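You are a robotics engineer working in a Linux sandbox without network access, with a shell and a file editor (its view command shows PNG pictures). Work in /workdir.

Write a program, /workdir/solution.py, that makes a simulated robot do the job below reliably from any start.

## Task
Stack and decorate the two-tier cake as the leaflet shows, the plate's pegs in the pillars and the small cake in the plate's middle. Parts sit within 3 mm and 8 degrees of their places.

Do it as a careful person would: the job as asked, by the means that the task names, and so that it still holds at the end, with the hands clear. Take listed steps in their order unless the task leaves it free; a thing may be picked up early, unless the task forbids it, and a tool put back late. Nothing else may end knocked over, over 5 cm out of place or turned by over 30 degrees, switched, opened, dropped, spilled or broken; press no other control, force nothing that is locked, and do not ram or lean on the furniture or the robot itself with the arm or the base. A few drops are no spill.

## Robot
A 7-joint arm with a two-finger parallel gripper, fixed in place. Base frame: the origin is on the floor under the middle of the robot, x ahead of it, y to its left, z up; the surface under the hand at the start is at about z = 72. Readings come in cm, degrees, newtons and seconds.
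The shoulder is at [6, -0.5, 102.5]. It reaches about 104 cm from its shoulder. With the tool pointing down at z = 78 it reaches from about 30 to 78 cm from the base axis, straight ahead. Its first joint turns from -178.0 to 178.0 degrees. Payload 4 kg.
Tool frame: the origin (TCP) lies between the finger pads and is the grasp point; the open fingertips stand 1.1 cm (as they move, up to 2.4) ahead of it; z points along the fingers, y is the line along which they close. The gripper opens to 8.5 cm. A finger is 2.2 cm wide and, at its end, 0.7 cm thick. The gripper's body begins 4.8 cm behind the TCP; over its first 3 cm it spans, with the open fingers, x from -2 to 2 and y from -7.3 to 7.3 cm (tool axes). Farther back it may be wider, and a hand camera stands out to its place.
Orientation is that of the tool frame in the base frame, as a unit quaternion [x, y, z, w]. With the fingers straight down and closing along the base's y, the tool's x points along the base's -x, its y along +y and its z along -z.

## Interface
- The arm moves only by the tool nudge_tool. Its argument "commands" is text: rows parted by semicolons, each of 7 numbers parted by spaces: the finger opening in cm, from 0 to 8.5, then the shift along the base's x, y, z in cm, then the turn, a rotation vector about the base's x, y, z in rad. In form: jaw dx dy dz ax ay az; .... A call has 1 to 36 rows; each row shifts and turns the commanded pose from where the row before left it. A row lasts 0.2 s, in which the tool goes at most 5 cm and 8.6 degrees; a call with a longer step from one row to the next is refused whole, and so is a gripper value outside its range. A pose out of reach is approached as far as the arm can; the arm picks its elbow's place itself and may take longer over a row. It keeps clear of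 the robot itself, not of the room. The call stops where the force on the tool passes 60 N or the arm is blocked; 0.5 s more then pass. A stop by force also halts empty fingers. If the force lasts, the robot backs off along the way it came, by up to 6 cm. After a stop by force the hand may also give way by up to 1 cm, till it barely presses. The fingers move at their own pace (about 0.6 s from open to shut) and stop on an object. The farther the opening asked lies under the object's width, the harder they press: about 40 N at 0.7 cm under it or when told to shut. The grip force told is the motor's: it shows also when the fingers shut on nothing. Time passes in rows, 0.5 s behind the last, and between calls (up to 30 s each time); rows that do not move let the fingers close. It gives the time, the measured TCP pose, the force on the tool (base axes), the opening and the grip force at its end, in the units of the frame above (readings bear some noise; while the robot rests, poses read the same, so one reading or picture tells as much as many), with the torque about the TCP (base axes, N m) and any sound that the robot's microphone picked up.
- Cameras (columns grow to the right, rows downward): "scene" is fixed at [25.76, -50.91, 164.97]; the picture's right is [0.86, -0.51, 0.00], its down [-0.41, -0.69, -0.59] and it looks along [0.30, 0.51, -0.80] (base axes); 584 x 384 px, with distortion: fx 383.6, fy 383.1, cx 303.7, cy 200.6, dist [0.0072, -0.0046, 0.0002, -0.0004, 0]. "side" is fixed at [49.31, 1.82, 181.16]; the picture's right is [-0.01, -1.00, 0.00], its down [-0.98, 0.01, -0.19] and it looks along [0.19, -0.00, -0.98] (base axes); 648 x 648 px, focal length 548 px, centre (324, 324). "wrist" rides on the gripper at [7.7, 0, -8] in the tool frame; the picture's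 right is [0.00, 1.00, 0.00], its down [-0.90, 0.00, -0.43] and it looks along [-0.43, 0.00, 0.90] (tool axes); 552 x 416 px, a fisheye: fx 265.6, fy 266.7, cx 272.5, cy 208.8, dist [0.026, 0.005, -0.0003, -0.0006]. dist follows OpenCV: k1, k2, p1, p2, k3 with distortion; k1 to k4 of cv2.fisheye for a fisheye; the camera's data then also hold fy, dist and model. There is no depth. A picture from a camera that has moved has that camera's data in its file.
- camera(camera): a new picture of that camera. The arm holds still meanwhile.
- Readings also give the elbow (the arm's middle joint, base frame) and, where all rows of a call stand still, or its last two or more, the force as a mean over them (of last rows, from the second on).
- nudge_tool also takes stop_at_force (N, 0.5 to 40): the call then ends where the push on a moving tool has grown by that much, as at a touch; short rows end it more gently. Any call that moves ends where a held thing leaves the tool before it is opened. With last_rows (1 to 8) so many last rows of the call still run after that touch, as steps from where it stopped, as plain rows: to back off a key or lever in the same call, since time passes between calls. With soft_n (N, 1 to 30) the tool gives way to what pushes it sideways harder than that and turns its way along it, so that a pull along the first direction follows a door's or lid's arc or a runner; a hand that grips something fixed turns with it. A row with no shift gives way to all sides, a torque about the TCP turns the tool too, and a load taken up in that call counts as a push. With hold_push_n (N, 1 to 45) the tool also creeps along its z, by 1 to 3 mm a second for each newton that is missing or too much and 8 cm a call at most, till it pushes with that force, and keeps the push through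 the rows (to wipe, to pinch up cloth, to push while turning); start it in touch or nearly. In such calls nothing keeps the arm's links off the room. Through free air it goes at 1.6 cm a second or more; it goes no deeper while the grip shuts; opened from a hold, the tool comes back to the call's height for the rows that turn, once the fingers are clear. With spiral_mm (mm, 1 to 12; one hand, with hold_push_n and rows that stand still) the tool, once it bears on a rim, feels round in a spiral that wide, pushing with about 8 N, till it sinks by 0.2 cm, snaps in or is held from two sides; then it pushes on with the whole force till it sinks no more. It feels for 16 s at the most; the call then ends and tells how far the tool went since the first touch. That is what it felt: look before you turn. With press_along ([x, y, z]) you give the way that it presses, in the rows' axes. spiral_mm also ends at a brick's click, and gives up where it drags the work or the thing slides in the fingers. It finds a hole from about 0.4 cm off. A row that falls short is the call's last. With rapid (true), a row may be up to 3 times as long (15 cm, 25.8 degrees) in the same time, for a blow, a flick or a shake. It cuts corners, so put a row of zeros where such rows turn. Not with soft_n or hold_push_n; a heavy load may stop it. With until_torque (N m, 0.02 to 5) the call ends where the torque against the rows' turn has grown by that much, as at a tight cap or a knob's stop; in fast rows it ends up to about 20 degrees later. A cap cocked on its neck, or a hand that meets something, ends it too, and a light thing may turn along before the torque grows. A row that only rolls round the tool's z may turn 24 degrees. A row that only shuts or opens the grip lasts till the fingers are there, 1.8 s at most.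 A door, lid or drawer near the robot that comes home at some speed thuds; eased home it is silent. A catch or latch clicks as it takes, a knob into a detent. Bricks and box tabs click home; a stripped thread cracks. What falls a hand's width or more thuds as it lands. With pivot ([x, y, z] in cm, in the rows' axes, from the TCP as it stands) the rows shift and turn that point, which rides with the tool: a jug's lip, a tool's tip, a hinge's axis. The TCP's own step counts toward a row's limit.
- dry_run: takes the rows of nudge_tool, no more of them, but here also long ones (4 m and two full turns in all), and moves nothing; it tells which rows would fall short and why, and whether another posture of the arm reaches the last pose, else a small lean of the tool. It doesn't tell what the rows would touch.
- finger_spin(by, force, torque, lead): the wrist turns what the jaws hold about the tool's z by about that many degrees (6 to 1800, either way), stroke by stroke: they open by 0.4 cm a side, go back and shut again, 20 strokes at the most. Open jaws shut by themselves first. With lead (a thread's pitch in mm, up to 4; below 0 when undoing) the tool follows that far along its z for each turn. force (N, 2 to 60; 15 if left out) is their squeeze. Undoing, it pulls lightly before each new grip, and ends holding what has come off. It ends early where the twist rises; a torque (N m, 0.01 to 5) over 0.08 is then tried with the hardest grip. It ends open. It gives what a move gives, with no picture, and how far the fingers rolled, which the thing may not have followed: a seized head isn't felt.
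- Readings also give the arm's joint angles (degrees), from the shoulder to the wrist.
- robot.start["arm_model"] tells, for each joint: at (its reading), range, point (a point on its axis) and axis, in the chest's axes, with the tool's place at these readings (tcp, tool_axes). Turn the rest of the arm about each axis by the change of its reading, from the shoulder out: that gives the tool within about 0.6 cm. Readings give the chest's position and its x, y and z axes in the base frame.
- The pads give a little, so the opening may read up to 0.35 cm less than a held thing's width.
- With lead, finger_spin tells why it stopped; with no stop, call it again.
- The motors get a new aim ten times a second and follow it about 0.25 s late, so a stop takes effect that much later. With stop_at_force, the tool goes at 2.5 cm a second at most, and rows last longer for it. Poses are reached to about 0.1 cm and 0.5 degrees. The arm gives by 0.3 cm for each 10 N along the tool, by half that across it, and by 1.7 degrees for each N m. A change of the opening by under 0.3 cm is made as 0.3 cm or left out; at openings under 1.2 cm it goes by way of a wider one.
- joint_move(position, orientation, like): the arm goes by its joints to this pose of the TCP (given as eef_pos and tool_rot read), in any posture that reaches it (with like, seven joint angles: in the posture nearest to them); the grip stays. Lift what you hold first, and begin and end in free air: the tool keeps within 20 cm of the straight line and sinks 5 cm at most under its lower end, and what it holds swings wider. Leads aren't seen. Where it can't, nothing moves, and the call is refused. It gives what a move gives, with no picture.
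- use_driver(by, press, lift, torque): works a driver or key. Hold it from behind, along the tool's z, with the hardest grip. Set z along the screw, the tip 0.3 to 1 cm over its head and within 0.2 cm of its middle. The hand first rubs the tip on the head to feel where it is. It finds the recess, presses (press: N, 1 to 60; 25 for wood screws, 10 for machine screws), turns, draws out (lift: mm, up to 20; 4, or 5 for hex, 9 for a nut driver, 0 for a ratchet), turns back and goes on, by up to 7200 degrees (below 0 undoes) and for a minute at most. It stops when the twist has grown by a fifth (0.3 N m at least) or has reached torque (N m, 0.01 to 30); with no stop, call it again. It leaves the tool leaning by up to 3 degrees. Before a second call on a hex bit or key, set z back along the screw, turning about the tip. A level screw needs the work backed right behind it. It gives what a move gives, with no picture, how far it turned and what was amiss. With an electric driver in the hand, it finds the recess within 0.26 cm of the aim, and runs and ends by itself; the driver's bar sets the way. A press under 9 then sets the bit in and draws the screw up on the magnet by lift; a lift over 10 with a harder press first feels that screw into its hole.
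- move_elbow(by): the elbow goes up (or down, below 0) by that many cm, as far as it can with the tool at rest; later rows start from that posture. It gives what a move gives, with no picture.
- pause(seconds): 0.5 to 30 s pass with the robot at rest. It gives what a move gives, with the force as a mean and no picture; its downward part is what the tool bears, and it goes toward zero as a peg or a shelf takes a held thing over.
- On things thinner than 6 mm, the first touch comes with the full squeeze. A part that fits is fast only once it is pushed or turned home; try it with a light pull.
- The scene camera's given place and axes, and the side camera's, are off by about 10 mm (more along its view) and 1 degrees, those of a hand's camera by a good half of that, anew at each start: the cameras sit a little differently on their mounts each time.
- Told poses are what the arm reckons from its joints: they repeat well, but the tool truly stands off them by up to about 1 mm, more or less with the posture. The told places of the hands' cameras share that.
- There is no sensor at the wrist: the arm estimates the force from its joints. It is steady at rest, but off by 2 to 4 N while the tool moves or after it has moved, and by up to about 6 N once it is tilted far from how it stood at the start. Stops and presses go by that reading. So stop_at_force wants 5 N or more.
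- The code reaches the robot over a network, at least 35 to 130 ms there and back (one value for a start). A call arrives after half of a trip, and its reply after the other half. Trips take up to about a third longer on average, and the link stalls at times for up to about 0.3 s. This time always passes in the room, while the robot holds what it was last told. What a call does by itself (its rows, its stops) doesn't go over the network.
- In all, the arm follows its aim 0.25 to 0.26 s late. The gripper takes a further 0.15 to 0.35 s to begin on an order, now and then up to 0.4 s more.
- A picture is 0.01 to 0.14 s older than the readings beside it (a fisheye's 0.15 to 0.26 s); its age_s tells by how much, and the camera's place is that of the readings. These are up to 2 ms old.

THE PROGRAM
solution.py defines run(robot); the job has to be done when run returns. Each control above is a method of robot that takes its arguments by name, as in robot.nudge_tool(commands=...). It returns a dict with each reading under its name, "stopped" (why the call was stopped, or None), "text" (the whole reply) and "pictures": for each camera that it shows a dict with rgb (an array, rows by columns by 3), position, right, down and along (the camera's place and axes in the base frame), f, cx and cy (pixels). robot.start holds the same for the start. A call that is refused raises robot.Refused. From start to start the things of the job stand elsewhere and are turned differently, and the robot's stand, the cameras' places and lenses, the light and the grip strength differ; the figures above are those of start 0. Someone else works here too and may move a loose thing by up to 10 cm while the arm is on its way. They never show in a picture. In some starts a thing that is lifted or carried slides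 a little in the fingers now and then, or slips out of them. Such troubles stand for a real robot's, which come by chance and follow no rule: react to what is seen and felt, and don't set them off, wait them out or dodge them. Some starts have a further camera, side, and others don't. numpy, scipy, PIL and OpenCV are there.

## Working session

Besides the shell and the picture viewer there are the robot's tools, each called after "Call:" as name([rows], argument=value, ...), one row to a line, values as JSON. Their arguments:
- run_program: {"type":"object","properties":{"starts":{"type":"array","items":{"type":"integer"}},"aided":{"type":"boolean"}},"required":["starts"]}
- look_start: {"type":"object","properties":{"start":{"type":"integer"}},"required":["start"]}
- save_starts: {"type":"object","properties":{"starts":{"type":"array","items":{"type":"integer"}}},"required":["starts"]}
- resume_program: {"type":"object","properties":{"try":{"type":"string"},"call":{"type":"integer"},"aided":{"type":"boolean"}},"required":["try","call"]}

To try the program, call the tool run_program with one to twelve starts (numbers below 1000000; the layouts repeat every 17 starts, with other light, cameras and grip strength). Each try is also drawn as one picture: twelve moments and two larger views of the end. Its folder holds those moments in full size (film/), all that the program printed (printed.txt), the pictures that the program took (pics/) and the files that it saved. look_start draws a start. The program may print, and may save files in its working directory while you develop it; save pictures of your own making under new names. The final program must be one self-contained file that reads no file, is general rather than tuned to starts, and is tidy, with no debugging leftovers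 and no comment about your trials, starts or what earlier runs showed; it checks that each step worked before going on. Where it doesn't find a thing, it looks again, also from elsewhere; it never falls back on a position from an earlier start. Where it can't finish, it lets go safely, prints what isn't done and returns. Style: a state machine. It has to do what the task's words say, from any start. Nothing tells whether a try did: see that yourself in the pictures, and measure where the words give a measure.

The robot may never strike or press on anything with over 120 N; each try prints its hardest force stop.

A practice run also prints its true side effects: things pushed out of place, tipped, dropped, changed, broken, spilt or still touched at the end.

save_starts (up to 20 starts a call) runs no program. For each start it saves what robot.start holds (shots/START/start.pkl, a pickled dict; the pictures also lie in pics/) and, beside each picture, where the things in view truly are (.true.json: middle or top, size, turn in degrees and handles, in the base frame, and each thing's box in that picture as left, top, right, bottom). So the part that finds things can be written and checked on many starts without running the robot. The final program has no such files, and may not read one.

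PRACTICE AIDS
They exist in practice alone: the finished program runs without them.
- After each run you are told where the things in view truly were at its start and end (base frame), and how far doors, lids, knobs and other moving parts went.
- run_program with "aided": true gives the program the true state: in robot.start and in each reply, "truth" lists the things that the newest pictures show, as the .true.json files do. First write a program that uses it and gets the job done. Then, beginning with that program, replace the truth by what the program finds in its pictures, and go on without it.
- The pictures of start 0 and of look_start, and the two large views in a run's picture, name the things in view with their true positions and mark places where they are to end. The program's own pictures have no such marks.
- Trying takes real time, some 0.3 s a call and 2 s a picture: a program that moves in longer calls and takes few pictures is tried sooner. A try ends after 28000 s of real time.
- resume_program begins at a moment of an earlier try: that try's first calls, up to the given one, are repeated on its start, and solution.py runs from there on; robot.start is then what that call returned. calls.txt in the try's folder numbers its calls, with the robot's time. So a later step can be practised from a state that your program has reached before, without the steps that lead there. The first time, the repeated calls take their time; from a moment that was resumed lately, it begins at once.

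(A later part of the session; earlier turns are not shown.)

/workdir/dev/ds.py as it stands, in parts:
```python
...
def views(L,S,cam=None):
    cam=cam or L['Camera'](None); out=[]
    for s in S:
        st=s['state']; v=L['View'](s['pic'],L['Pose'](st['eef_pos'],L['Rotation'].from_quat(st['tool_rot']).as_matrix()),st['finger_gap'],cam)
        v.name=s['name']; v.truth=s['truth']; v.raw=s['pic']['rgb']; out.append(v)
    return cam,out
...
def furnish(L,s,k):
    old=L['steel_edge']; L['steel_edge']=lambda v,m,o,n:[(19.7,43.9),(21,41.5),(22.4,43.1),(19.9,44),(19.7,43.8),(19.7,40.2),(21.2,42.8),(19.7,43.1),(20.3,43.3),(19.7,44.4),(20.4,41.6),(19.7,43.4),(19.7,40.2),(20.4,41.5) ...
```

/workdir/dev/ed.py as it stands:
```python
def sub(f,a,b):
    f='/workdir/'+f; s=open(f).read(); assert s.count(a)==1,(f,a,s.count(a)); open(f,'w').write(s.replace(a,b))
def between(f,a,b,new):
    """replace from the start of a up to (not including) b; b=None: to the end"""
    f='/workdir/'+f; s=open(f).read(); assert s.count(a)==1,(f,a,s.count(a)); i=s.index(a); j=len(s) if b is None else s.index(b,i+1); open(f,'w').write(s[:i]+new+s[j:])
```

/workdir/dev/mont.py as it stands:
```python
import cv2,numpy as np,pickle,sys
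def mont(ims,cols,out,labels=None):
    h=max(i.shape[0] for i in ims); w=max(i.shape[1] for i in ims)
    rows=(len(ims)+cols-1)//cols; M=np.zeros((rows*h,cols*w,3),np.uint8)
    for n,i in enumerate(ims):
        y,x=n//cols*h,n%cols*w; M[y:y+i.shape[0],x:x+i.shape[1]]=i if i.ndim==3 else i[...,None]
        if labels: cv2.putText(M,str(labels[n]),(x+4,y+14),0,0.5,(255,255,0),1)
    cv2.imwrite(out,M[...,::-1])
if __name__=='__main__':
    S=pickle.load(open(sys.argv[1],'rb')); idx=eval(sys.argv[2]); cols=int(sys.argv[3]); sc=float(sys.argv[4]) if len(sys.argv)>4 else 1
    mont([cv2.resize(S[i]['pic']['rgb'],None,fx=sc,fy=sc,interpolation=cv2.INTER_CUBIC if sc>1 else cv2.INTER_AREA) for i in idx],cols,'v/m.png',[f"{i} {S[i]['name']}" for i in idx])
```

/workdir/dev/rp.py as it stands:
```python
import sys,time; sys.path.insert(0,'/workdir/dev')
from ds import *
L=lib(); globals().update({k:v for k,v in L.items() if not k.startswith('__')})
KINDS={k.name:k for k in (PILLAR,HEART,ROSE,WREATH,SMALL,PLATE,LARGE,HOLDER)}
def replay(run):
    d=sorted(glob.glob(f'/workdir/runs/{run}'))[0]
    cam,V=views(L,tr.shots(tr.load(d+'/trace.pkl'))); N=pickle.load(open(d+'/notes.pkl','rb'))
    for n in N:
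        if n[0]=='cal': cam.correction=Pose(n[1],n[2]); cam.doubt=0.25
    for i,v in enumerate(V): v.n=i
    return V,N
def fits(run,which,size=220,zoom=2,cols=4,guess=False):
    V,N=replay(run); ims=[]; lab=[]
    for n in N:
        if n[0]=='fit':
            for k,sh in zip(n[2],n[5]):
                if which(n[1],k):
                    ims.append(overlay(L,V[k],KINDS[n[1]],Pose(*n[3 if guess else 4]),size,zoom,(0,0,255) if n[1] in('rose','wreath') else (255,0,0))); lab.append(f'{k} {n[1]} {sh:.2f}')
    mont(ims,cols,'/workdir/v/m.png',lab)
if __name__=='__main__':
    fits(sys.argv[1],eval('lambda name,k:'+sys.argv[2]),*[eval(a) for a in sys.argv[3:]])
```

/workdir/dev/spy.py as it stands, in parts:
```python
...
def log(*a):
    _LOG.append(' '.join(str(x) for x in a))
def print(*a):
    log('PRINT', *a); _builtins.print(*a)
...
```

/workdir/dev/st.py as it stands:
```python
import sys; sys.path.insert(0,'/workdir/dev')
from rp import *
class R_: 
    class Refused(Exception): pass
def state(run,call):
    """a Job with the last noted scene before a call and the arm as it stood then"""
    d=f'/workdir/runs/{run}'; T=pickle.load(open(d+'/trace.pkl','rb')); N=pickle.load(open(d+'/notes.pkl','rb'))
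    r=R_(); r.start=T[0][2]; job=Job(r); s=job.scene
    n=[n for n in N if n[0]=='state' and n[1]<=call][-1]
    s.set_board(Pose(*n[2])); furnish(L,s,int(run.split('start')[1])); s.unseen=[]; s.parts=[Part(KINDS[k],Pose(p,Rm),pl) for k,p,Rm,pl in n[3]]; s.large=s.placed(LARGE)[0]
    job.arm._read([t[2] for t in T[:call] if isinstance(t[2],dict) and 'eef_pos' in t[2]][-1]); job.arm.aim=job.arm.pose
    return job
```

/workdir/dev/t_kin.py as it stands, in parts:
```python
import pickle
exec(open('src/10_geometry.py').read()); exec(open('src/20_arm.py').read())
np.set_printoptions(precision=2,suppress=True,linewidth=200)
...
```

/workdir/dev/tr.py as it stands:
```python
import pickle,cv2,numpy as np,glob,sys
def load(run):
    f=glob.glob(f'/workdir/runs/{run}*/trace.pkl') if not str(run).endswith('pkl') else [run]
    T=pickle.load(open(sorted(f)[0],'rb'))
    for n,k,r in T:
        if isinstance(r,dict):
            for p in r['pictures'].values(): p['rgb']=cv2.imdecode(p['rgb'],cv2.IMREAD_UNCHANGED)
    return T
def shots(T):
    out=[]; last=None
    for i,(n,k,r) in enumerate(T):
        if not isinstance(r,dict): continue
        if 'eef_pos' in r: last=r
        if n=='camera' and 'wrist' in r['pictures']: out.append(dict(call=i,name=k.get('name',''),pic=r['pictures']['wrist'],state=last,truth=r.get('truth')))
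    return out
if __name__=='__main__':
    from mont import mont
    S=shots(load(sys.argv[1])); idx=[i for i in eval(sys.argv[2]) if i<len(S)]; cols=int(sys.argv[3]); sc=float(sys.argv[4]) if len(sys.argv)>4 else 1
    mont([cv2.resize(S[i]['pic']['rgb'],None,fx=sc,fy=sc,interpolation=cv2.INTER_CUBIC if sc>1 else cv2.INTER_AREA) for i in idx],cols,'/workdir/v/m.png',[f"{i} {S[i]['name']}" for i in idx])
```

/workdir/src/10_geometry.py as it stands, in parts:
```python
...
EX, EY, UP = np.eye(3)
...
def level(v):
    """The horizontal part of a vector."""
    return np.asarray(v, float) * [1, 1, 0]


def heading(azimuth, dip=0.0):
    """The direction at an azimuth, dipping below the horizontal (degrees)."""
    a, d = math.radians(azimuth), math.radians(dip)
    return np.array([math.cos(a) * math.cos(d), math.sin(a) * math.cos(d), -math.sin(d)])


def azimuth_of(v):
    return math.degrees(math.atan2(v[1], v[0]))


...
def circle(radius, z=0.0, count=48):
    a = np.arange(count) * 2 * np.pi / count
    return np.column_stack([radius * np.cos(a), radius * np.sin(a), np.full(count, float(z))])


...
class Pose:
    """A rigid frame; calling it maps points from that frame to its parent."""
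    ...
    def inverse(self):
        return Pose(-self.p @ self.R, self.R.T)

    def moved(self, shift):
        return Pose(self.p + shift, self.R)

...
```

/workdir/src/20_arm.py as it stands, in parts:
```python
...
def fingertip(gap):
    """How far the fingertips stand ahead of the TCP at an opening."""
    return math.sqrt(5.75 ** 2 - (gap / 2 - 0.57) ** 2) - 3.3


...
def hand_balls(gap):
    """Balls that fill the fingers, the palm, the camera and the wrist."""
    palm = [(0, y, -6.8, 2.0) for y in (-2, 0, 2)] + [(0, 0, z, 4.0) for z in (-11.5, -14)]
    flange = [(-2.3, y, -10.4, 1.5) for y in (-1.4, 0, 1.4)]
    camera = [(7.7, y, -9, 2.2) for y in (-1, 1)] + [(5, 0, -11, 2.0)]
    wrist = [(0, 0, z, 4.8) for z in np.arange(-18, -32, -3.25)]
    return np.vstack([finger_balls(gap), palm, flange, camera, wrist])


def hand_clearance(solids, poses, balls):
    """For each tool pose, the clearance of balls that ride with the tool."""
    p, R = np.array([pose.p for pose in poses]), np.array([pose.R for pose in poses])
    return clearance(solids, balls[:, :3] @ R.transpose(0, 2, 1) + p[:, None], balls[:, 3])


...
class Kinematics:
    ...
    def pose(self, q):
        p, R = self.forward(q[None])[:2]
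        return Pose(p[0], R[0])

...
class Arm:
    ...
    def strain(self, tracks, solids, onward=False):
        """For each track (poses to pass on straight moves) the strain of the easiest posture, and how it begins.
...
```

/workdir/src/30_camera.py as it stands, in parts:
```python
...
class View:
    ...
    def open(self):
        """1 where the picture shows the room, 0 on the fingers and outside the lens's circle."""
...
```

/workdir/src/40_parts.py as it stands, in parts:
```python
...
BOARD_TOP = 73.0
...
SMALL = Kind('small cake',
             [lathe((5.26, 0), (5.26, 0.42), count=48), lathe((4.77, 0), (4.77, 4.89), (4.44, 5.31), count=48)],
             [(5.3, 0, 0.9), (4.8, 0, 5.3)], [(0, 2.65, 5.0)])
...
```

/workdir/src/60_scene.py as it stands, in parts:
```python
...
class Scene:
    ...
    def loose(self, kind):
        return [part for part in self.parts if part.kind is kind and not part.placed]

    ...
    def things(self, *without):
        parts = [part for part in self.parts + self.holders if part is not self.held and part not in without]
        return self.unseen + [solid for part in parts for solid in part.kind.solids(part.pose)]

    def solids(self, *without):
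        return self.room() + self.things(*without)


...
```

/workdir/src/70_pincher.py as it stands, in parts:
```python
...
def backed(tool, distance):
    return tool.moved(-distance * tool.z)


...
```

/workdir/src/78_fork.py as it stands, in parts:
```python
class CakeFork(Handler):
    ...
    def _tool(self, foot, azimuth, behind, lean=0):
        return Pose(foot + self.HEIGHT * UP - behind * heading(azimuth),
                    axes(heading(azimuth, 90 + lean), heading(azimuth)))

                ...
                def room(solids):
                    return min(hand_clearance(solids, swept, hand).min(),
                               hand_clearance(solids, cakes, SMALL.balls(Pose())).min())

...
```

View /workdir/v/m.png

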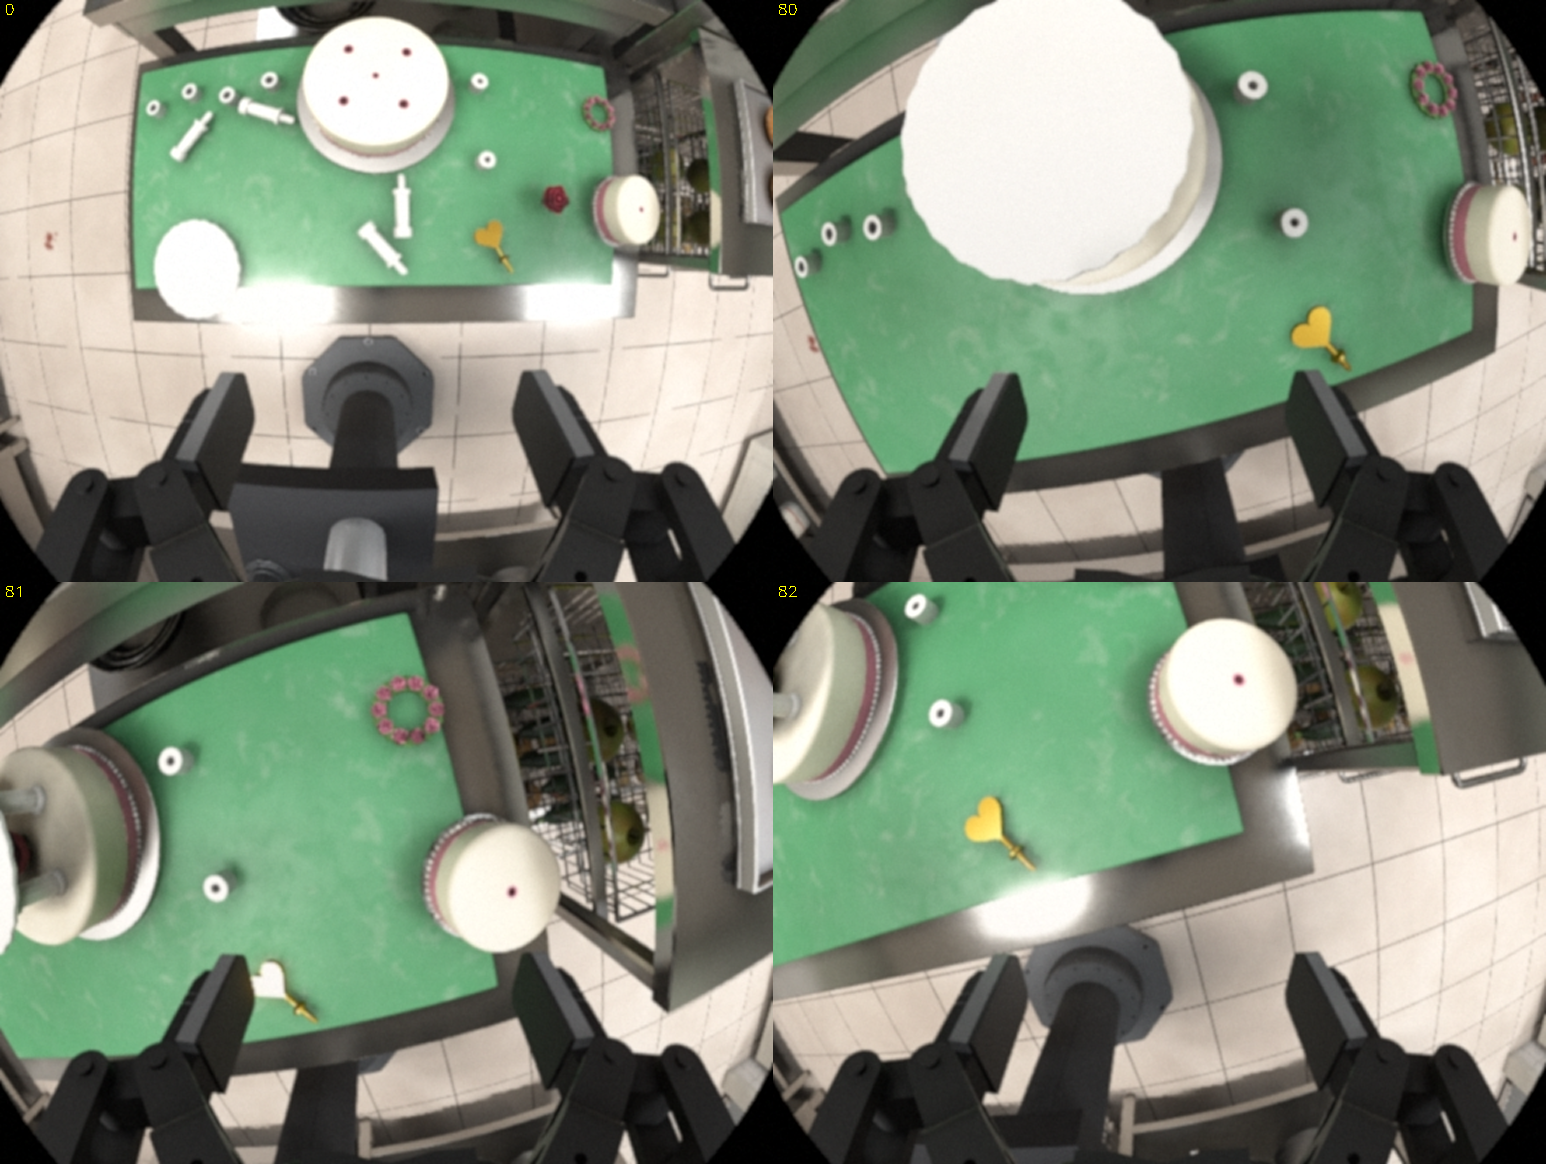

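```bash
cd /workdir && python3 - <<'EOF'
import sys; sys.path.insert(0,'dev')
from ed import *
sub('src/20_arm.py','''    flange = [(-2.3, y, -10.4, 1.5) for y in (-1.4, 0, 1.4)]
''','''    flange = [(*point, 1.0) for point in circle(3.4, -9.7, 12)]
''')
EOF
grep "choose at" runs/040_start34/log.txt | tr '\n' ' '; grep -n "def furnish" -A8 dev/ds.py; cat > /tmp/c.py <<'EOF'
import sys; sys.path.insert(0,'/workdir/dev')
from st import *
job=state('040_start34',int(sys.argv[1])); scene=job.scene; arm=job.arm; h=job.handlers[SMALL]; part=scene.loose(SMALL)[0]
S=tr.shots(tr.load('/workdir/runs/040_start34/trace.pkl'))[:1]; cam,V=views(L,S); scene.furnish(V[0])
foot = level(part.middle) + BOARD_TOP * UP; print(foot, scene.board.p); hand=hand_balls(8.5)
for holder in scene.holders[:2]:
    azimuth = azimuth_of(holder.pose.p - foot); print(azimuth)
    stop = holder.pose.p - h.STOP * heading(azimuth)
    touch, end = h._tool(stop, azimuth, h.TOUCH), h._tool(stop, azimuth, h.DEEP)
    for turn,lean in itertools.product((0,14,-14,28,-28),(0,12,24,34)):
        start=h._tool(foot, azimuth + turn, h.CLEAR, lean)
        track=[backed(start, back) for back in (7, 3, 1.5, 0)] + [touch, end.moved(1.5 * end.x), backed(end, 8)]
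        print(turn,lean,'room',hand_clearance(scene.room(),track,hand).round(1),'things',hand_clearance(scene.things(part,holder),track,hand).round(1),'cake',hand_clearance(SMALL.solids(part.pose),track[:4],hand).round(1),arm.strain([track],scene.room())[0].round(1))
EOF
python3 /tmp/c.py 532
```

```text
@ == choose at 56 @ == choose at 108 @ == choose at 168 @ == choose at 249 @ == choose at 308 @ == choose at 368 @ == choose at 455 @ == choose at 532 @ == choose at 574 @ == choose at 620 @ == choose at 645 @ == choose at 670 @ == choose at 716 @ == choose at 741 @ == choose at 787 @ == choose at 833 @ == choose at 858 @ == choose at 883 @ == choose at 929 @ == choose at 954 @ == choose at 1000 @ == choose at 1046 50:def furnish(L,s,k):
51-    old=L['steel_edge']; L['steel_edge']=lambda v,m,o,n:[(19.7,43.9),(21,41.5),(22.4,43.1),(19.9,44),(19.7,43.8),(19.7,40.2),(21.2,42.8),(19.7,43.1),(20.3,43.3),(19.7,44.4),(20.4,41.6),(19.7,43.4),(19.7,40.2),(20.4,41.5),(19.7,41),(19.7,44.3),(21.6,41.2)][k%17][int(n>30)]; s.furnish(None); L['steel_edge']=old
[ 58.31 -39.73  73.  ] [64.37 -2.83 73.  ]
76.24750764900087
0 0 room [-1.2 -1.2 -1.4 -2.4  2.5  2.5 10.5] things [13.5 11.5 11.1 10.8  4.9  2.5  8.7] cake [4.5 0.9 0.5 0.6] [0.2]
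0 12 room [ 0.8 -0.  -0.3 -0.6  2.5  2.5 10.5] things [12.6 11.2 11.  10.5  4.9  2.5  8.7] cake [3.9 0.6 0.5 0.5] [0.2]
0 24 room [ 2.   0.4 -0.2 -0.8  2.5  2.5 10.5] things [11.6 10.7 10.2  9.8  4.9  2.5  8.7] cake [3.  0.3 0.4 0.4] [0.2]
0 34 room [ 3.   0.8 -0.  -0.8  2.5  2.5 10.5] things [10.8  9.8  9.4  9.   4.9  2.5  8.7] cake [2.2 0.2 0.2 0.2] [0.2]
14 0 room [-0.2 -0.3 -1.4 -2.4  2.5  2.5 10.5] things [12.3 10.1  9.6  9.3  4.9  2.5  8.7] cake [4.9 1.1 0.6 0.7] [0.2]
14 12 room [ 1.8  1.  -0.1 -0.6  2.5  2.5 10.5] things [11.6  9.8  9.5  9.1  4.9  2.5  8.7] cake [4.2 0.7 0.6 0.6] [0.2]
14 24 room [ 3.1  1.4  0.8  0.2  2.5  2.5 10.5] things [10.8  9.5  9.1  8.5  4.9  2.5  8.7] cake [3.3 0.3 0.4 0.4] [0.2]
14 34 room [ 4.1  1.8  1.   0.1  2.5  2.5 10.5] things [10.1  9.1  8.4  8.   4.9  2.5  8.7] cake [2.4 0.1 0.2 0.2] [0.2]
-14 0 room [-1.8 -2.2 -2.2 -2.2  2.5  2.5 10.5] things [14.8 13.  12.6 12.3  4.9  2.5  8.7] cake [4.3 0.9 0.4 0.6] [0.2]
-14 12 room [-0.1 -0.8 -1.1 -1.4  2.5  2.5 10.5] things [13.7 12.6 11.9 10.9  4.9  2.5  8.7] cake [3.6 0.7 0.5 0.5] [0.2]
-14 24 room [ 1.2 -0.3 -0.8 -1.3  2.5  2.5 10.5] things [12.6 10.8  9.9  9.1  4.9  2.5  8.7] cake [2.7 0.5 0.4 0.4] [0.2]
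-14 34 room [ 2.1  0.1 -0.7 -1.4  2.5  2.5 10.5] things [11.5  9.   8.3  7.7  4.9  2.5  8.7] cake [1.9 0.3 0.2 0.2] [0.2]
28 0 room [-1.2 -1.2 -1.3 -2.4  2.5  2.5 10.5] things [11.3  8.9  8.3  7.9  4.9  2.5  8.7] cake [4.6 1.  0.6 0.6] [0.3]
28 12 room [ 0.8 -0.  -0.3 -0.6  2.5  2.5 10.5] things [10.9  8.7  8.2  7.9  4.9  2.5  8.7] cake [4.  0.6 0.6 0.5] [0.3]
28 24 room [ 2.   0.4 -0.2 -0.8  2.5  2.5 10.5] things [10.3  8.4  8.1  7.5  4.9  2.5  8.7] cake [3.1 0.3 0.4 0.4] [0.2]
28 34 room [ 2.9  0.8 -0.1 -0.9  2.5  2.5 10.5] things [9.8 8.2 7.9 7.1 4.9 2.5 8.7] cake [2.2 0.1 0.2 0.2] [0.2]
-28 0 room [-1.8 -2.7 -2.7 -2.7  2.5  2.5 10.5] things [16.  14.4 13.8 12.6  4.9  2.5  8.7] cake [4.  1.  0.4 0.6] [0.2]
-28 12 room [-0.9 -1.6 -1.8 -2.1  2.5  2.5 10.5] things [14.8 12.5 11.4 10.4  4.9  2.5  8.7] cake [3.3 0.8 0.4 0.5] [0.2]
-28 24 room [ 0.7 -0.5 -1.  -1.4  2.5  2.5 10.5] things [12.8  9.9  9.   8.3  4.9  2.5  8.7] cake [2.5 0.6 0.4 0.4] [0.2]
-28 34 room [ 1.4 -0.3 -0.9 -1.5  2.5  2.5 10.5] things [10.3  7.8  7.1  6.6  4.9  2.5  8.7] cake [1.7 0.4 0.3 0.1] [0.2]
53.807437278326155
0 0 room [-1.8 -2.6 -2.6 -2.6  2.5  2.5  6.8] things [15.5 13.8 13.5 12.7  2.8  2.5  6.4] cake [4.1 1.  0.4 0.6] [0.2]
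0 12 room [-0.7 -1.3 -1.6 -1.8  2.5  2.5  6.8] things [14.4 12.7 11.6 10.6  2.8  2.5  6.4] cake [3.4 0.8 0.4 0.5] [0.2]
0 24 room [ 0.8 -0.5 -1.  -1.5  2.5  2.5  6.8] things [13.1 10.2  9.3  8.6  2.8  2.5  6.4] cake [2.6 0.6 0.4 0.4] [0.2]
0 34 room [ 1.6 -0.2 -0.9 -1.5  2.5  2.5  6.8] things [10.7  8.2  7.5  7.   2.8  2.5  6.4] cake [1.7 0.3 0.2 0.2] [0.2]
14 0 room [-1.6 -1.9 -1.9 -2.3  2.5  2.5  6.8] things [14.3 12.4 12.  11.7  2.8  2.5  6.4] cake [4.4 0.9 0.5 0.6] [0.2]
14 12 room [ 0.3 -0.5 -0.7 -1.   2.5  2.5  6.8] things [13.2 12.  11.9 11.1  2.8  2.5  6.4] cake [3.7 0.6 0.5 0.5] [0.2]
14 24 room [ 1.5 -0.  -0.6 -1.2  2.5  2.5  6.8] things [12.2 11.2 10.3  9.4  2.8  2.5  6.4] cake [2.8 0.4 0.4 0.4] [0.2]
14 34 room [ 2.4  0.3 -0.5 -1.2  2.5  2.5  6.8] things [11.3  9.5  8.8  8.2  2.8  2.5  6.4] cake [2.  0.2 0.2 0.2] [0.2]
-14 0 room [-1.8 -2.8 -2.8 -2.8  2.5  2.5  6.8] things [16.7 14.9 13.7 12.5  2.8  2.5  6.4] cake [3.9 1.1 0.4 0.6] [0.2]
-14 12 room [-0.9 -1.8 -2.  -2.2  2.5  2.5  6.8] things [15.5 12.3 11.2 10.2  2.8  2.5  6.4] cake [3.2 0.9 0.4 0.5] [0.1]
-14 24 room [ 0.1 -0.9 -1.3 -1.7  2.5  2.5  6.8] things [12.4  9.6  8.7  7.9  2.8  2.5  6.4] cake [2.3 0.7 0.4 0.4] [0.1]
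-14 34 room [ 1.2 -0.3 -0.8 -1.3  2.5  2.5  6.8] things [9.7 7.3 6.6 6.2 2.8 2.5 6.4] cake [1.5 0.4 0.3 0. ] [0.2]
28 0 room [-0.8 -0.8 -1.4 -2.4  2.5  2.5  6.8] things [13.  11.  10.5 10.2  2.8  2.5  6.4] cake [4.7 1.  0.6 0.6] [0.2]
28 12 room [ 1.2  0.4 -0.1 -0.5  2.5  2.5  6.8] things [12.2 10.6 10.4  9.9  2.8  2.5  6.4] cake [4.  0.6 0.6 0.6] [0.2]
28 24 room [ 2.4  0.8  0.2 -0.4  2.5  2.5  6.8] things [11.3 10.3  9.8  9.2  2.8  2.5  6.4] cake [3.1 0.3 0.4 0.4] [0.2]
28 34 room [ 3.4  1.2  0.3 -0.5  2.5  2.5  6.8] things [10.5  9.5  9.   8.7  2.8  2.5  6.4] cake [2.3 0.1 0.2 0.2] [0.2]
-28 0 room [-1.8 -2.5 -2.5 -2.5  2.5  2.5  6.8] things [17.4 14.9 13.7 12.5  2.8  2.5  6.4] cake [3.7 1.3 0.5 0.6] [0.1]
-28 12 room [-0.9 -1.8 -2.  -2.1  2.5  2.5  6.8] things [15.4 12.2 11.1 10.1  2.8  2.5  6.4] cake [3.  1.  0.5 0.5] [0.1]
-28 24 room [-0.5 -1.2 -1.5 -1.7  2.5  2.5  6.8] things [12.1  9.3  8.4  7.7  2.8  2.5  6.4] cake [2.2 0.8 0.4 0.4] [0.1]
-28 34 room [ 0.3 -0.7 -1.1 -1.4  2.5  2.5  6.8] things [9.3 6.8 6.2 5.8 2.8 2.5 6.4] cake [ 1.4  0.5  0.2 -0. ] [inf]
```

```bash
cd /workdir && python3 dev/tr.py 040_start47 "[55,56,57,58,59,60]" 3 1.0; awk '/== take separator/{f=1} /== survey/{if(f)exit} f' runs/040_start47/log.txt | grep -v "^@\|PRINT" | cut -c1-130 | sed -n '8,22p;60,200p'; cat dev/t_plate3.py
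```

```text
  #357 camera 54
  #358 nudge t=573.4 p=[40.9, 19.82, 86.46] gap=1.4/0.0 F=[0.0, 0.9, 0.3] 
  #359 joint t=576.7 p=[31.62, 28.66, 81.67] gap=1.4/0.1 F=[1.8, -1.0, 0.7] 
  #360 nudge t=577.5 p=[31.62, 28.56, 81.65] gap=1.4/0.1 F=[1.5, 0.1, 1.3] 
  #362 camera 55
  #363 nudge t=580.0 p=[32.78, 27.17, 77.08] gap=1.4/0.1 F=[1.4, 2.1, 1.7] 
  #364 nudge t=581.5 p=[32.77, 27.2, 76.5] gap=1.4/0.0 F=[2.0, 1.1, 1.4] 
  #365 nudge t=582.9 p=[32.8, 27.27, 75.95] gap=1.4/0.1 F=[-0.2, 0.6, 2.8] 
  #366 nudge t=583.8 p=[32.77, 27.27, 75.66] gap=1.4/0.0 F=[0.5, 0.5, 1.4] 
  #367 nudge t=586.4 p=[34.56, 25.13, 75.6] gap=1.4/0.0 F=[0.8, 3.1, 1.0] 
  #368 nudge t=587.5 p=[34.59, 25.1, 75.63] gap=0.76/26.6 F=[0.5, 2.5, 2.1] 
  #370 nudge t=590.1 p=[34.42, 25.28, 77.39] gap=0.56/25.6 F=[1.9, 0.9, 2.3] 
  #371 nudge t=592.1 p=[34.26, 25.48, 80.12] gap=0.52/22.2 F=[1.7, -0.2, 1.4] 
  #372 nudge t=593.8 p=[34.05, 25.67, 84.48] gap=0.52/24.8 F=[2.9, 2.0, -0.8] 
  #373 nudge t=595.6 p=[34.07, 25.67, 87.98] gap=0.52/25.3 F=[1.0, 0.0, 0.5] 
  #414 nudge t=631.0 p=[46.26, 8.03, 96.36] gap=0.52/25.2 F=[0.3, 1.2, 0.6] 
  #415 nudge t=631.8 p=[45.57, 9.75, 96.34] gap=0.52/24.8 F=[0.5, 1.2, 1.4] 
  #416 nudge t=632.5 p=[44.91, 11.57, 96.39] gap=0.52/24.7 F=[1.7, 1.1, 0.4] 
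  #417 nudge t=633.3 p=[44.2, 13.36, 96.33] gap=0.52/24.8 F=[1.1, 1.2, 1.4] 
  #418 nudge t=634.2 p=[43.58, 15.14, 96.36] gap=0.52/25.0 F=[-0.1, 1.0, 0.1] 
  #419 nudge t=635.1 p=[43.53, 15.06, 93.79] gap=0.52/24.5 F=[0.3, 1.3, 1.3] 
  #420 nudge t=636.1 p=[43.55, 15.06, 91.3] gap=0.52/24.8 F=[0.7, 1.3, 0.3] 
  #422 camera 58
  #423 nudge t=638.3 p=[43.7, 15.1, 93.9] gap=0.52/24.7 F=[0.0, 1.9, 0.7] 
  #424 nudge t=639.2 p=[43.73, 15.06, 96.44] gap=0.52/24.2 F=[0.9, 0.7, -0.9] 
  #425 nudge t=640.0 p=[44.36, 13.4, 96.34] gap=0.52/24.2 F=[-0.4, 1.5, 1.6] 
  #426 nudge t=640.7 p=[45.06, 11.61, 96.42] gap=0.52/25.4 F=[1.9, 0.7, 2.0] 
  #427 nudge t=641.5 p=[45.72, 9.88, 96.3] gap=0.52/24.5 F=[-0.2, 1.8, 2.1] 
  #428 nudge t=642.2 p=[46.39, 8.18, 96.39] gap=0.52/24.7 F=[2.0, 0.7, 0.8] 
  #429 nudge t=643.0 p=[46.99, 6.39, 96.38] gap=0.52/24.6 F=[0.9, 0.7, 0.7] 
  #430 nudge t=643.7 p=[47.72, 4.65, 96.38] gap=0.52/25.4 F=[1.1, 1.6, 0.2] 
  #431 nudge t=644.5 p=[48.5, 2.88, 96.35] gap=0.52/24.6 F=[1.6, 2.4, 0.5] 
  #432 nudge t=645.2 p=[49.02, 1.12, 96.36] gap=0.52/25.0 F=[1.6, 0.6, 0.9] 
  #433 nudge t=646.0 p=[49.74, -0.54, 96.39] gap=0.52/25.2 F=[1.7, 1.9, -0.8] 
  #434 nudge t=646.7 p=[50.48, -2.36, 96.32] gap=0.52/24.7 F=[1.8, 1.6, 0.7] 
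  #435 nudge t=647.7 p=[50.43, -2.4, 92.94] gap=0.52/25.1 F=[1.8, 2.4, 0.7] 
  #436 nudge t=648.6 p=[50.41, -2.38, 89.52] gap=0.52/24.8 F=[1.7, 2.2, 0.9] 
  #438 camera 59
  #439 nudge t=650.7 p=[50.41, -2.35, 88.73] gap=0.52/24.5 F=[3.2, 1.8, 1.4] 
  #440 nudge t=653.0 p=[50.15, -2.6, 88.2] gap=0.49/25.1 F=[1.9, 2.3, 3.4] 
  #441 nudge t=655.2 p=[50.22, -2.42, 87.69] gap=0.52/24.4 F=[3.0, 2.6, 2.3] 
  #442 nudge t=657.5 p=[50.21, -2.54, 87.2] gap=0.52/24.9 F=[1.1, 2.3, 3.3] 
  #443 nudge t=660.1 p=[50.2, -2.51, 86.36] gap=0.49/24.6 F=[1.7, 0.9, 3.6] 
  #445 camera 60
  #446 nudge t=662.6 p=[50.43, -2.49, 89.58] gap=0.36/22.4 F=[0.6, 2.3, 0.4] 
import sys; sys.path.insert(0,'/workdir/dev')
from rp import *
D=pickle.load(open('/workdir/dev/plates2.pkl','rb'))
def case(d):
    cam,V=views(L,d['shots']); cam.correction=Pose(*d['cal']); cam.doubt=0.25
    return V[0],Pose(*d['before']),truth(V[0],'separator plate')[0]
if __name__=='__main__':
  ims=[];lab=[]
  for i,d in enumerate(D):
    v,h,t=case(d); out=f"{i} {d['run'][:3]}_{d['run'][9:]} nominal {(PLATE.middle(v.tool*h)-t['centre'])@v.tool.R}"
    fs=[fit(DISC,v.tool*h.turned(spin(EX,tilt),2.4*UP).moved(dz*UP),[v],np.array([0.3,0.15,0.4,3,0.001,3]),v.tool.R,(9,6,4,2.5)) for tilt in (0,5,-5,10,-10) for dz in (0,-1)]
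    p,sh=max(fs,key=lambda f:f[1][0]); print(out,'loose',(PLATE.middle(p)-t['centre'])@v.tool.R,'%.2f'%sh[0],'tilt %.1f'%(angle_between(p.z,UP)-t['tilt']),d['sb'] and d['sb'][0][:22])
    if d['sb'] or abs(((PLATE.middle(v.tool*h)-t['centre'])@v.tool.R)[2])>0.5: ims.append(overlay(L,v,DISC,p,300,1.3)); lab.append(str(i))
  mont(ims[:12],4,'/workdir/v/m.png',lab)
```

View /workdir/v/m.png

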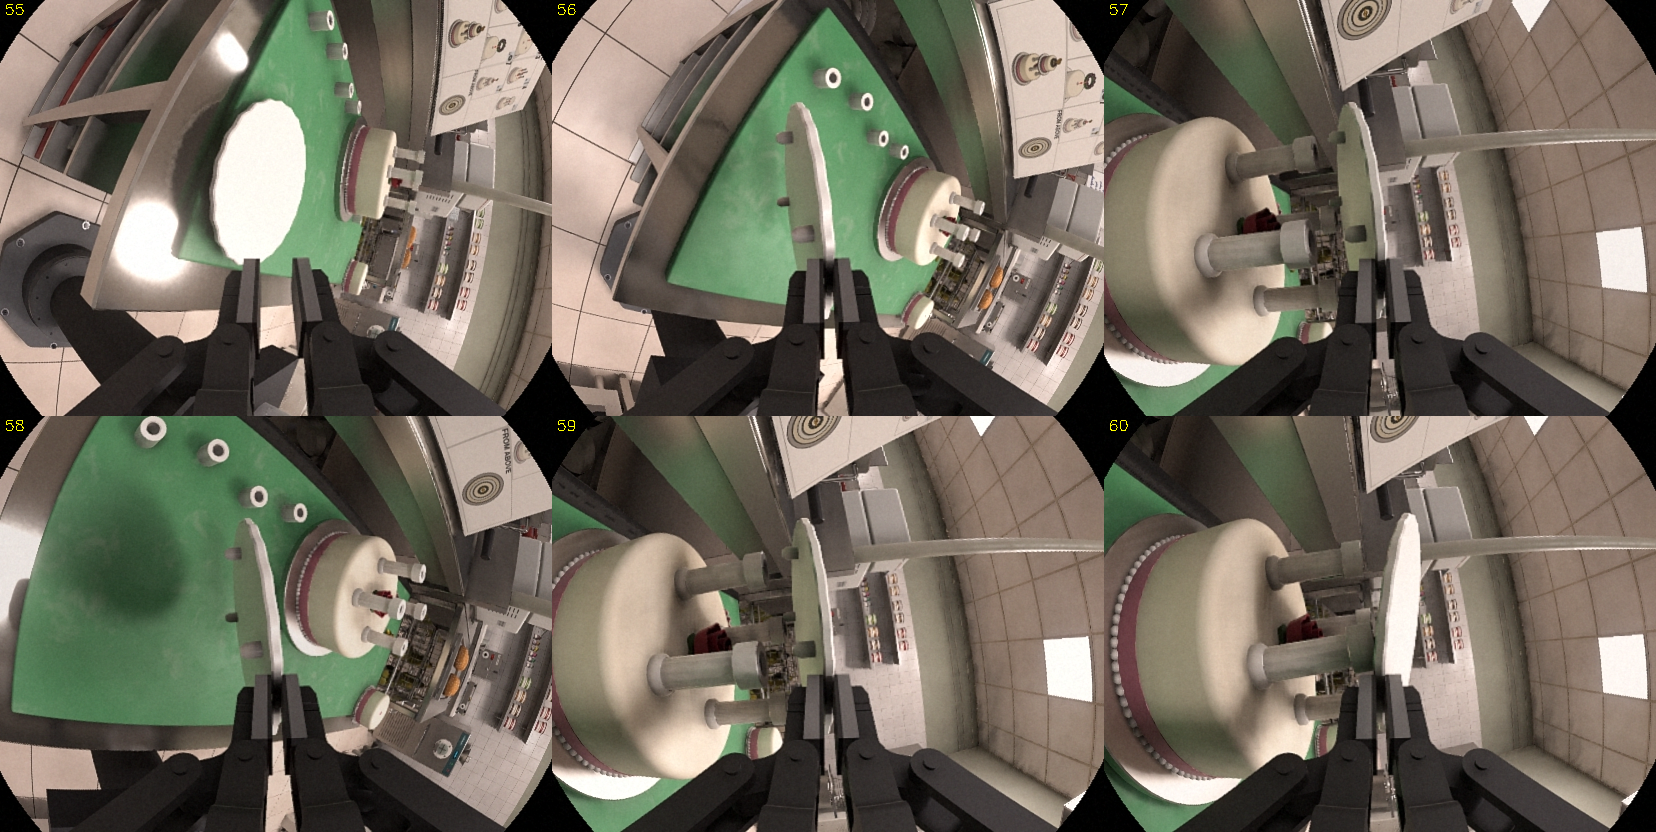

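```bash
cd /workdir && cat > dev/t_plate4.py <<'EOF'
import sys; sys.path.insert(0,'/workdir/dev')
from rp import *
import re
out=[]
for d in sorted(glob.glob('/workdir/runs/03[3-9]_*')+glob.glob('/workdir/runs/04*')):
    run=d.split('/')[-1]
    try: txt=open(d+'/log.txt').read(); T=pickle.load(open(d+'/trace.pkl','rb')); N=pickle.load(open(d+'/notes.pkl','rb'))
    except Exception: continue
    S=tr.shots(T); cal=[n for n in N if n[0]=='cal']
    if not cal: continue
    first=False
    for l in txt.split('\n'):
        if '== take separator' in l: first=True
        m=re.search(r'== measure separator.* pic (\d+)',l)
        if m and int(m[1])<len(S):
            s=S[int(m[1])]; r=s['state']; tool=Pose(r['eef_pos'],Rotation.from_quat(r['tool_rot']).as_matrix())
            t=[t for t in s['truth'] or [] if t['name']=='separator plate']
            if not t: continue
            t=t[0]; c=tool.inverse()(np.array(t['centre'],float)); pitch=np.degrees(np.arcsin(-tool.z[2]))
            if first: print(run,m[1],'gap',r['finger_gap'],'F',r['gripper_force'],'centre',c.round(2),'bite %.2f'%(fingertip(.5)+6.79-np.hypot(c[0],c[2])),'droop %.0f'%(t['tilt']-pitch),'pitch %.0f'%pitch)
            s=dict(s); s['pic']=dict(s['pic'],rgb=cv2.imdecode(s['pic']['rgb'],cv2.IMREAD_UNCHANGED))
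            out.append(dict(run=run,n=int(m[1]),shots=[s],cal=cal[0][1:],first=first)); first=False
pickle.dump(out,open('/workdir/dev/plates3.pkl','wb'))
EOF
python3 dev/t_plate4.py
```

```text
034_start0 60 gap 0.53 F 37.4 centre [-0.06 -0.11  8.58] bite 0.65 droop -3 pitch 50
034_start1 66 gap 0.52 F 34.6 centre [ 0.13 -0.04  8.59] bite 0.64 droop -4 pitch 50
034_start2 75 gap 0.53 F 28.9 centre [ 0.16 -0.28  8.48] bite 0.75 droop -2 pitch 50
034_start3 88 gap 0.51 F 24.8 centre [ 0.01 -0.62  8.43] bite 0.80 droop 0 pitch 50
034_start5 56 gap 0.53 F 36.5 centre [ 0.01 -0.31  8.44] bite 0.79 droop -2 pitch 50
034_start5 66 gap 0.53 F 35.9 centre [ 0.12 -0.16  8.63] bite 0.60 droop -4 pitch 50
034_start6 77 gap 0.51 F 20.0 centre [ 0.02 -0.49  8.52] bite 0.71 droop 0 pitch 50
035_start0 59 gap 0.53 F 37.0 centre [ 0.02 -0.08  8.66] bite 0.57 droop -3 pitch 50
035_start0 69 gap 0.53 F 37.3 centre [-0.08 -0.23  8.58] bite 0.65 droop -3 pitch 50
035_start7 73 gap 0.52 F 38.4 centre [ 0.22 -0.04  8.5 ] bite 0.73 droop -4 pitch 50
035_start8 63 gap 0.52 F 25.1 centre [-0.12 -0.13  8.55] bite 0.68 droop -3 pitch 50
035_start8 71 gap 0.52 F 24.6 centre [-0.41  0.12  8.72] bite 0.51 droop -6 pitch 70
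035_start9 58 gap 0.47 F 21.5 centre [-0.16 -0.61  8.38] bite 0.85 droop 0 pitch 50
036_start0 57 gap 0.53 F 37.2 centre [0.05 0.03 8.66] bite 0.57 droop -4 pitch 50
036_start0 67 gap 0.53 F 37.4 centre [-0.15  0.01  8.67] bite 0.56 droop -4 pitch 50
036_start10 70 gap 0.52 F 40.2 centre [-0.05 -0.16  8.51] bite 0.72 droop -3 pitch 50
036_start10 89 gap 0.48 F 40.6 centre [ 0.14 -0.7   8.63] bite 0.60 droop 2 pitch 50
036_start11 69 gap 0.53 F 21.3 centre [-0.05 -0.38  8.49] bite 0.74 droop -1 pitch 50
036_start11 88 gap 0.53 F 20.8 centre [-0.   -0.39  8.59] bite 0.64 droop -0 pitch 50
036_start11 98 gap 0.53 F 20.8 centre [-0.05 -0.49  8.52] bite 0.71 droop -0 pitch 50
036_start11 108 gap 0.53 F 20.8 centre [-0.09 -0.43  8.55] bite 0.68 droop -1 pitch 50
036_start7 68 gap 0.52 F 38.7 centre [ 0.22 -0.06  8.56] bite 0.67 droop -4 pitch 50
036_start8 60 gap 0.52 F 24.6 centre [-0.12 -0.13  8.59] bite 0.64 droop -4 pitch 50
036_start9 58 gap 0.47 F 21.8 centre [-0.12 -0.66  8.37] bite 0.86 droop -0 pitch 50
036_start9 68 gap 0.47 F 21.8 centre [-0.1  -0.53  8.47] bite 0.77 droop -1 pitch 50
036_start9 78 gap 0.47 F 21.9 centre [-0.09 -0.54  8.5 ] bite 0.73 droop 0 pitch 50
036_start9 88 gap 0.47 F 21.3 centre [-0.04 -0.53  8.42] bite 0.81 droop -0 pitch 50
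036_start9 98 gap 0.47 F 21.8 centre [-0.09 -0.55  8.45] bite 0.78 droop -0 pitch 50
039_start0 56 gap 0.53 F 37.6 centre [ 0.01 -0.1   8.56] bite 0.67 droop -3 pitch 50
039_start0 66 gap 0.53 F 37.3 centre [-0.03  0.35  8.73] bite 0.50 droop -7 pitch 50
039_start12 76 gap 0.51 F 37.4 centre [ 0.2  -0.3   8.36] bite 0.87 droop -2 pitch 50
039_start12 86 gap 0.51 F 37.8 centre [-0.14  0.11  8.62] bite 0.61 droop -5 pitch 50
039_start13 59 gap 0.47 F 25.0 centre [-0.01 -0.11  8.67] bite 0.56 droop -3 pitch 50
039_start15 60 gap 0.53 F 31.2 centre [-0.06 -0.16  8.6 ] bite 0.63 droop -3 pitch 50
039_start15 70 gap 0.0 F 27.0 centre [ -2.42 -11.15  14.16] bite -5.14 droop -42 pitch 50
039_start15 80 gap 0.48 F 30.9 centre [-0.66  0.41  8.74] bite 0.46 droop -8 pitch 50
039_start15 93 gap 0.48 F 31.6 centre [ 0.12 -0.6   8.7 ] bite 0.53 droop 0 pitch 50
039_start16 59 gap 0.51 F 35.0 centre [-0.03  0.06  8.72] bite 0.51 droop -4 pitch 50
039_start9 58 gap 0.47 F 22.5 centre [-0.2  -0.58  8.44] bite 0.78 droop 0 pitch 50
039_start9 68 gap 0.52 F 21.6 centre [-0.13 -0.73  8.52] bite 0.71 droop 2 pitch 50
039_start9 78 gap 0.47 F 21.9 centre [-0.11 -0.55  8.5 ] bite 0.73 droop 0 pitch 50
039_start9 97 gap 0.47 F 21.7 centre [-0.08 -0.69  8.4 ] bite 0.83 droop -0 pitch 50
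039_start9 107 gap 0.47 F 21.9 centre [ 0.05 -0.59  8.03] bite 1.20 droop -0 pitch 50
039_start9 117 gap 0.47 F 21.8 centre [-0.02 -0.56  7.43] bite 1.80 droop 0 pitch 50
039_start9 127 gap 0.47 F 21.9 centre [ 0.04 -0.61  7.5 ] bite 1.73 droop 0 pitch 50
040_start12 76 gap 0.51 F 37.1 centre [-0.03 -0.25  8.41] bite 0.82 droop -2 pitch 50
040_start12 86 gap 0.51 F 37.2 centre [ 0.02 -0.16  8.49] bite 0.74 droop -3 pitch 50
040_start34 59 gap 0.48 F 28.2 centre [ 0.03 -0.49  8.46] bite 0.77 droop -0 pitch 50
040_start34 69 gap 0.48 F 29.0 centre [-0.03  0.39  8.4 ] bite 0.83 droop -1 pitch 50
040_start39 56 gap 0.48 F 22.0 centre [0.06 0.67 8.54] bite 0.69 droop 1 pitch 50
040_start39 66 gap 0.48 F 21.7 centre [ 0.07 -0.59  8.62] bite 0.61 droop 1 pitch 50
040_start41 66 gap 0.48 F 19.0 centre [ 0.03 -0.71  8.56] bite 0.67 droop 2 pitch 50
040_start47 56 gap 0.52 F 25.2 centre [ 0.07 -2.06  8.36] bite 0.87 droop 14 pitch 50
040_start9 58 gap 0.47 F 22.0 centre [-0.12 -0.56  8.45] bite 0.78 droop 0 pitch 50
040_start9 68 gap 0.52 F 22.0 centre [-0.07 -0.7   8.49] bite 0.74 droop 1 pitch 50
```

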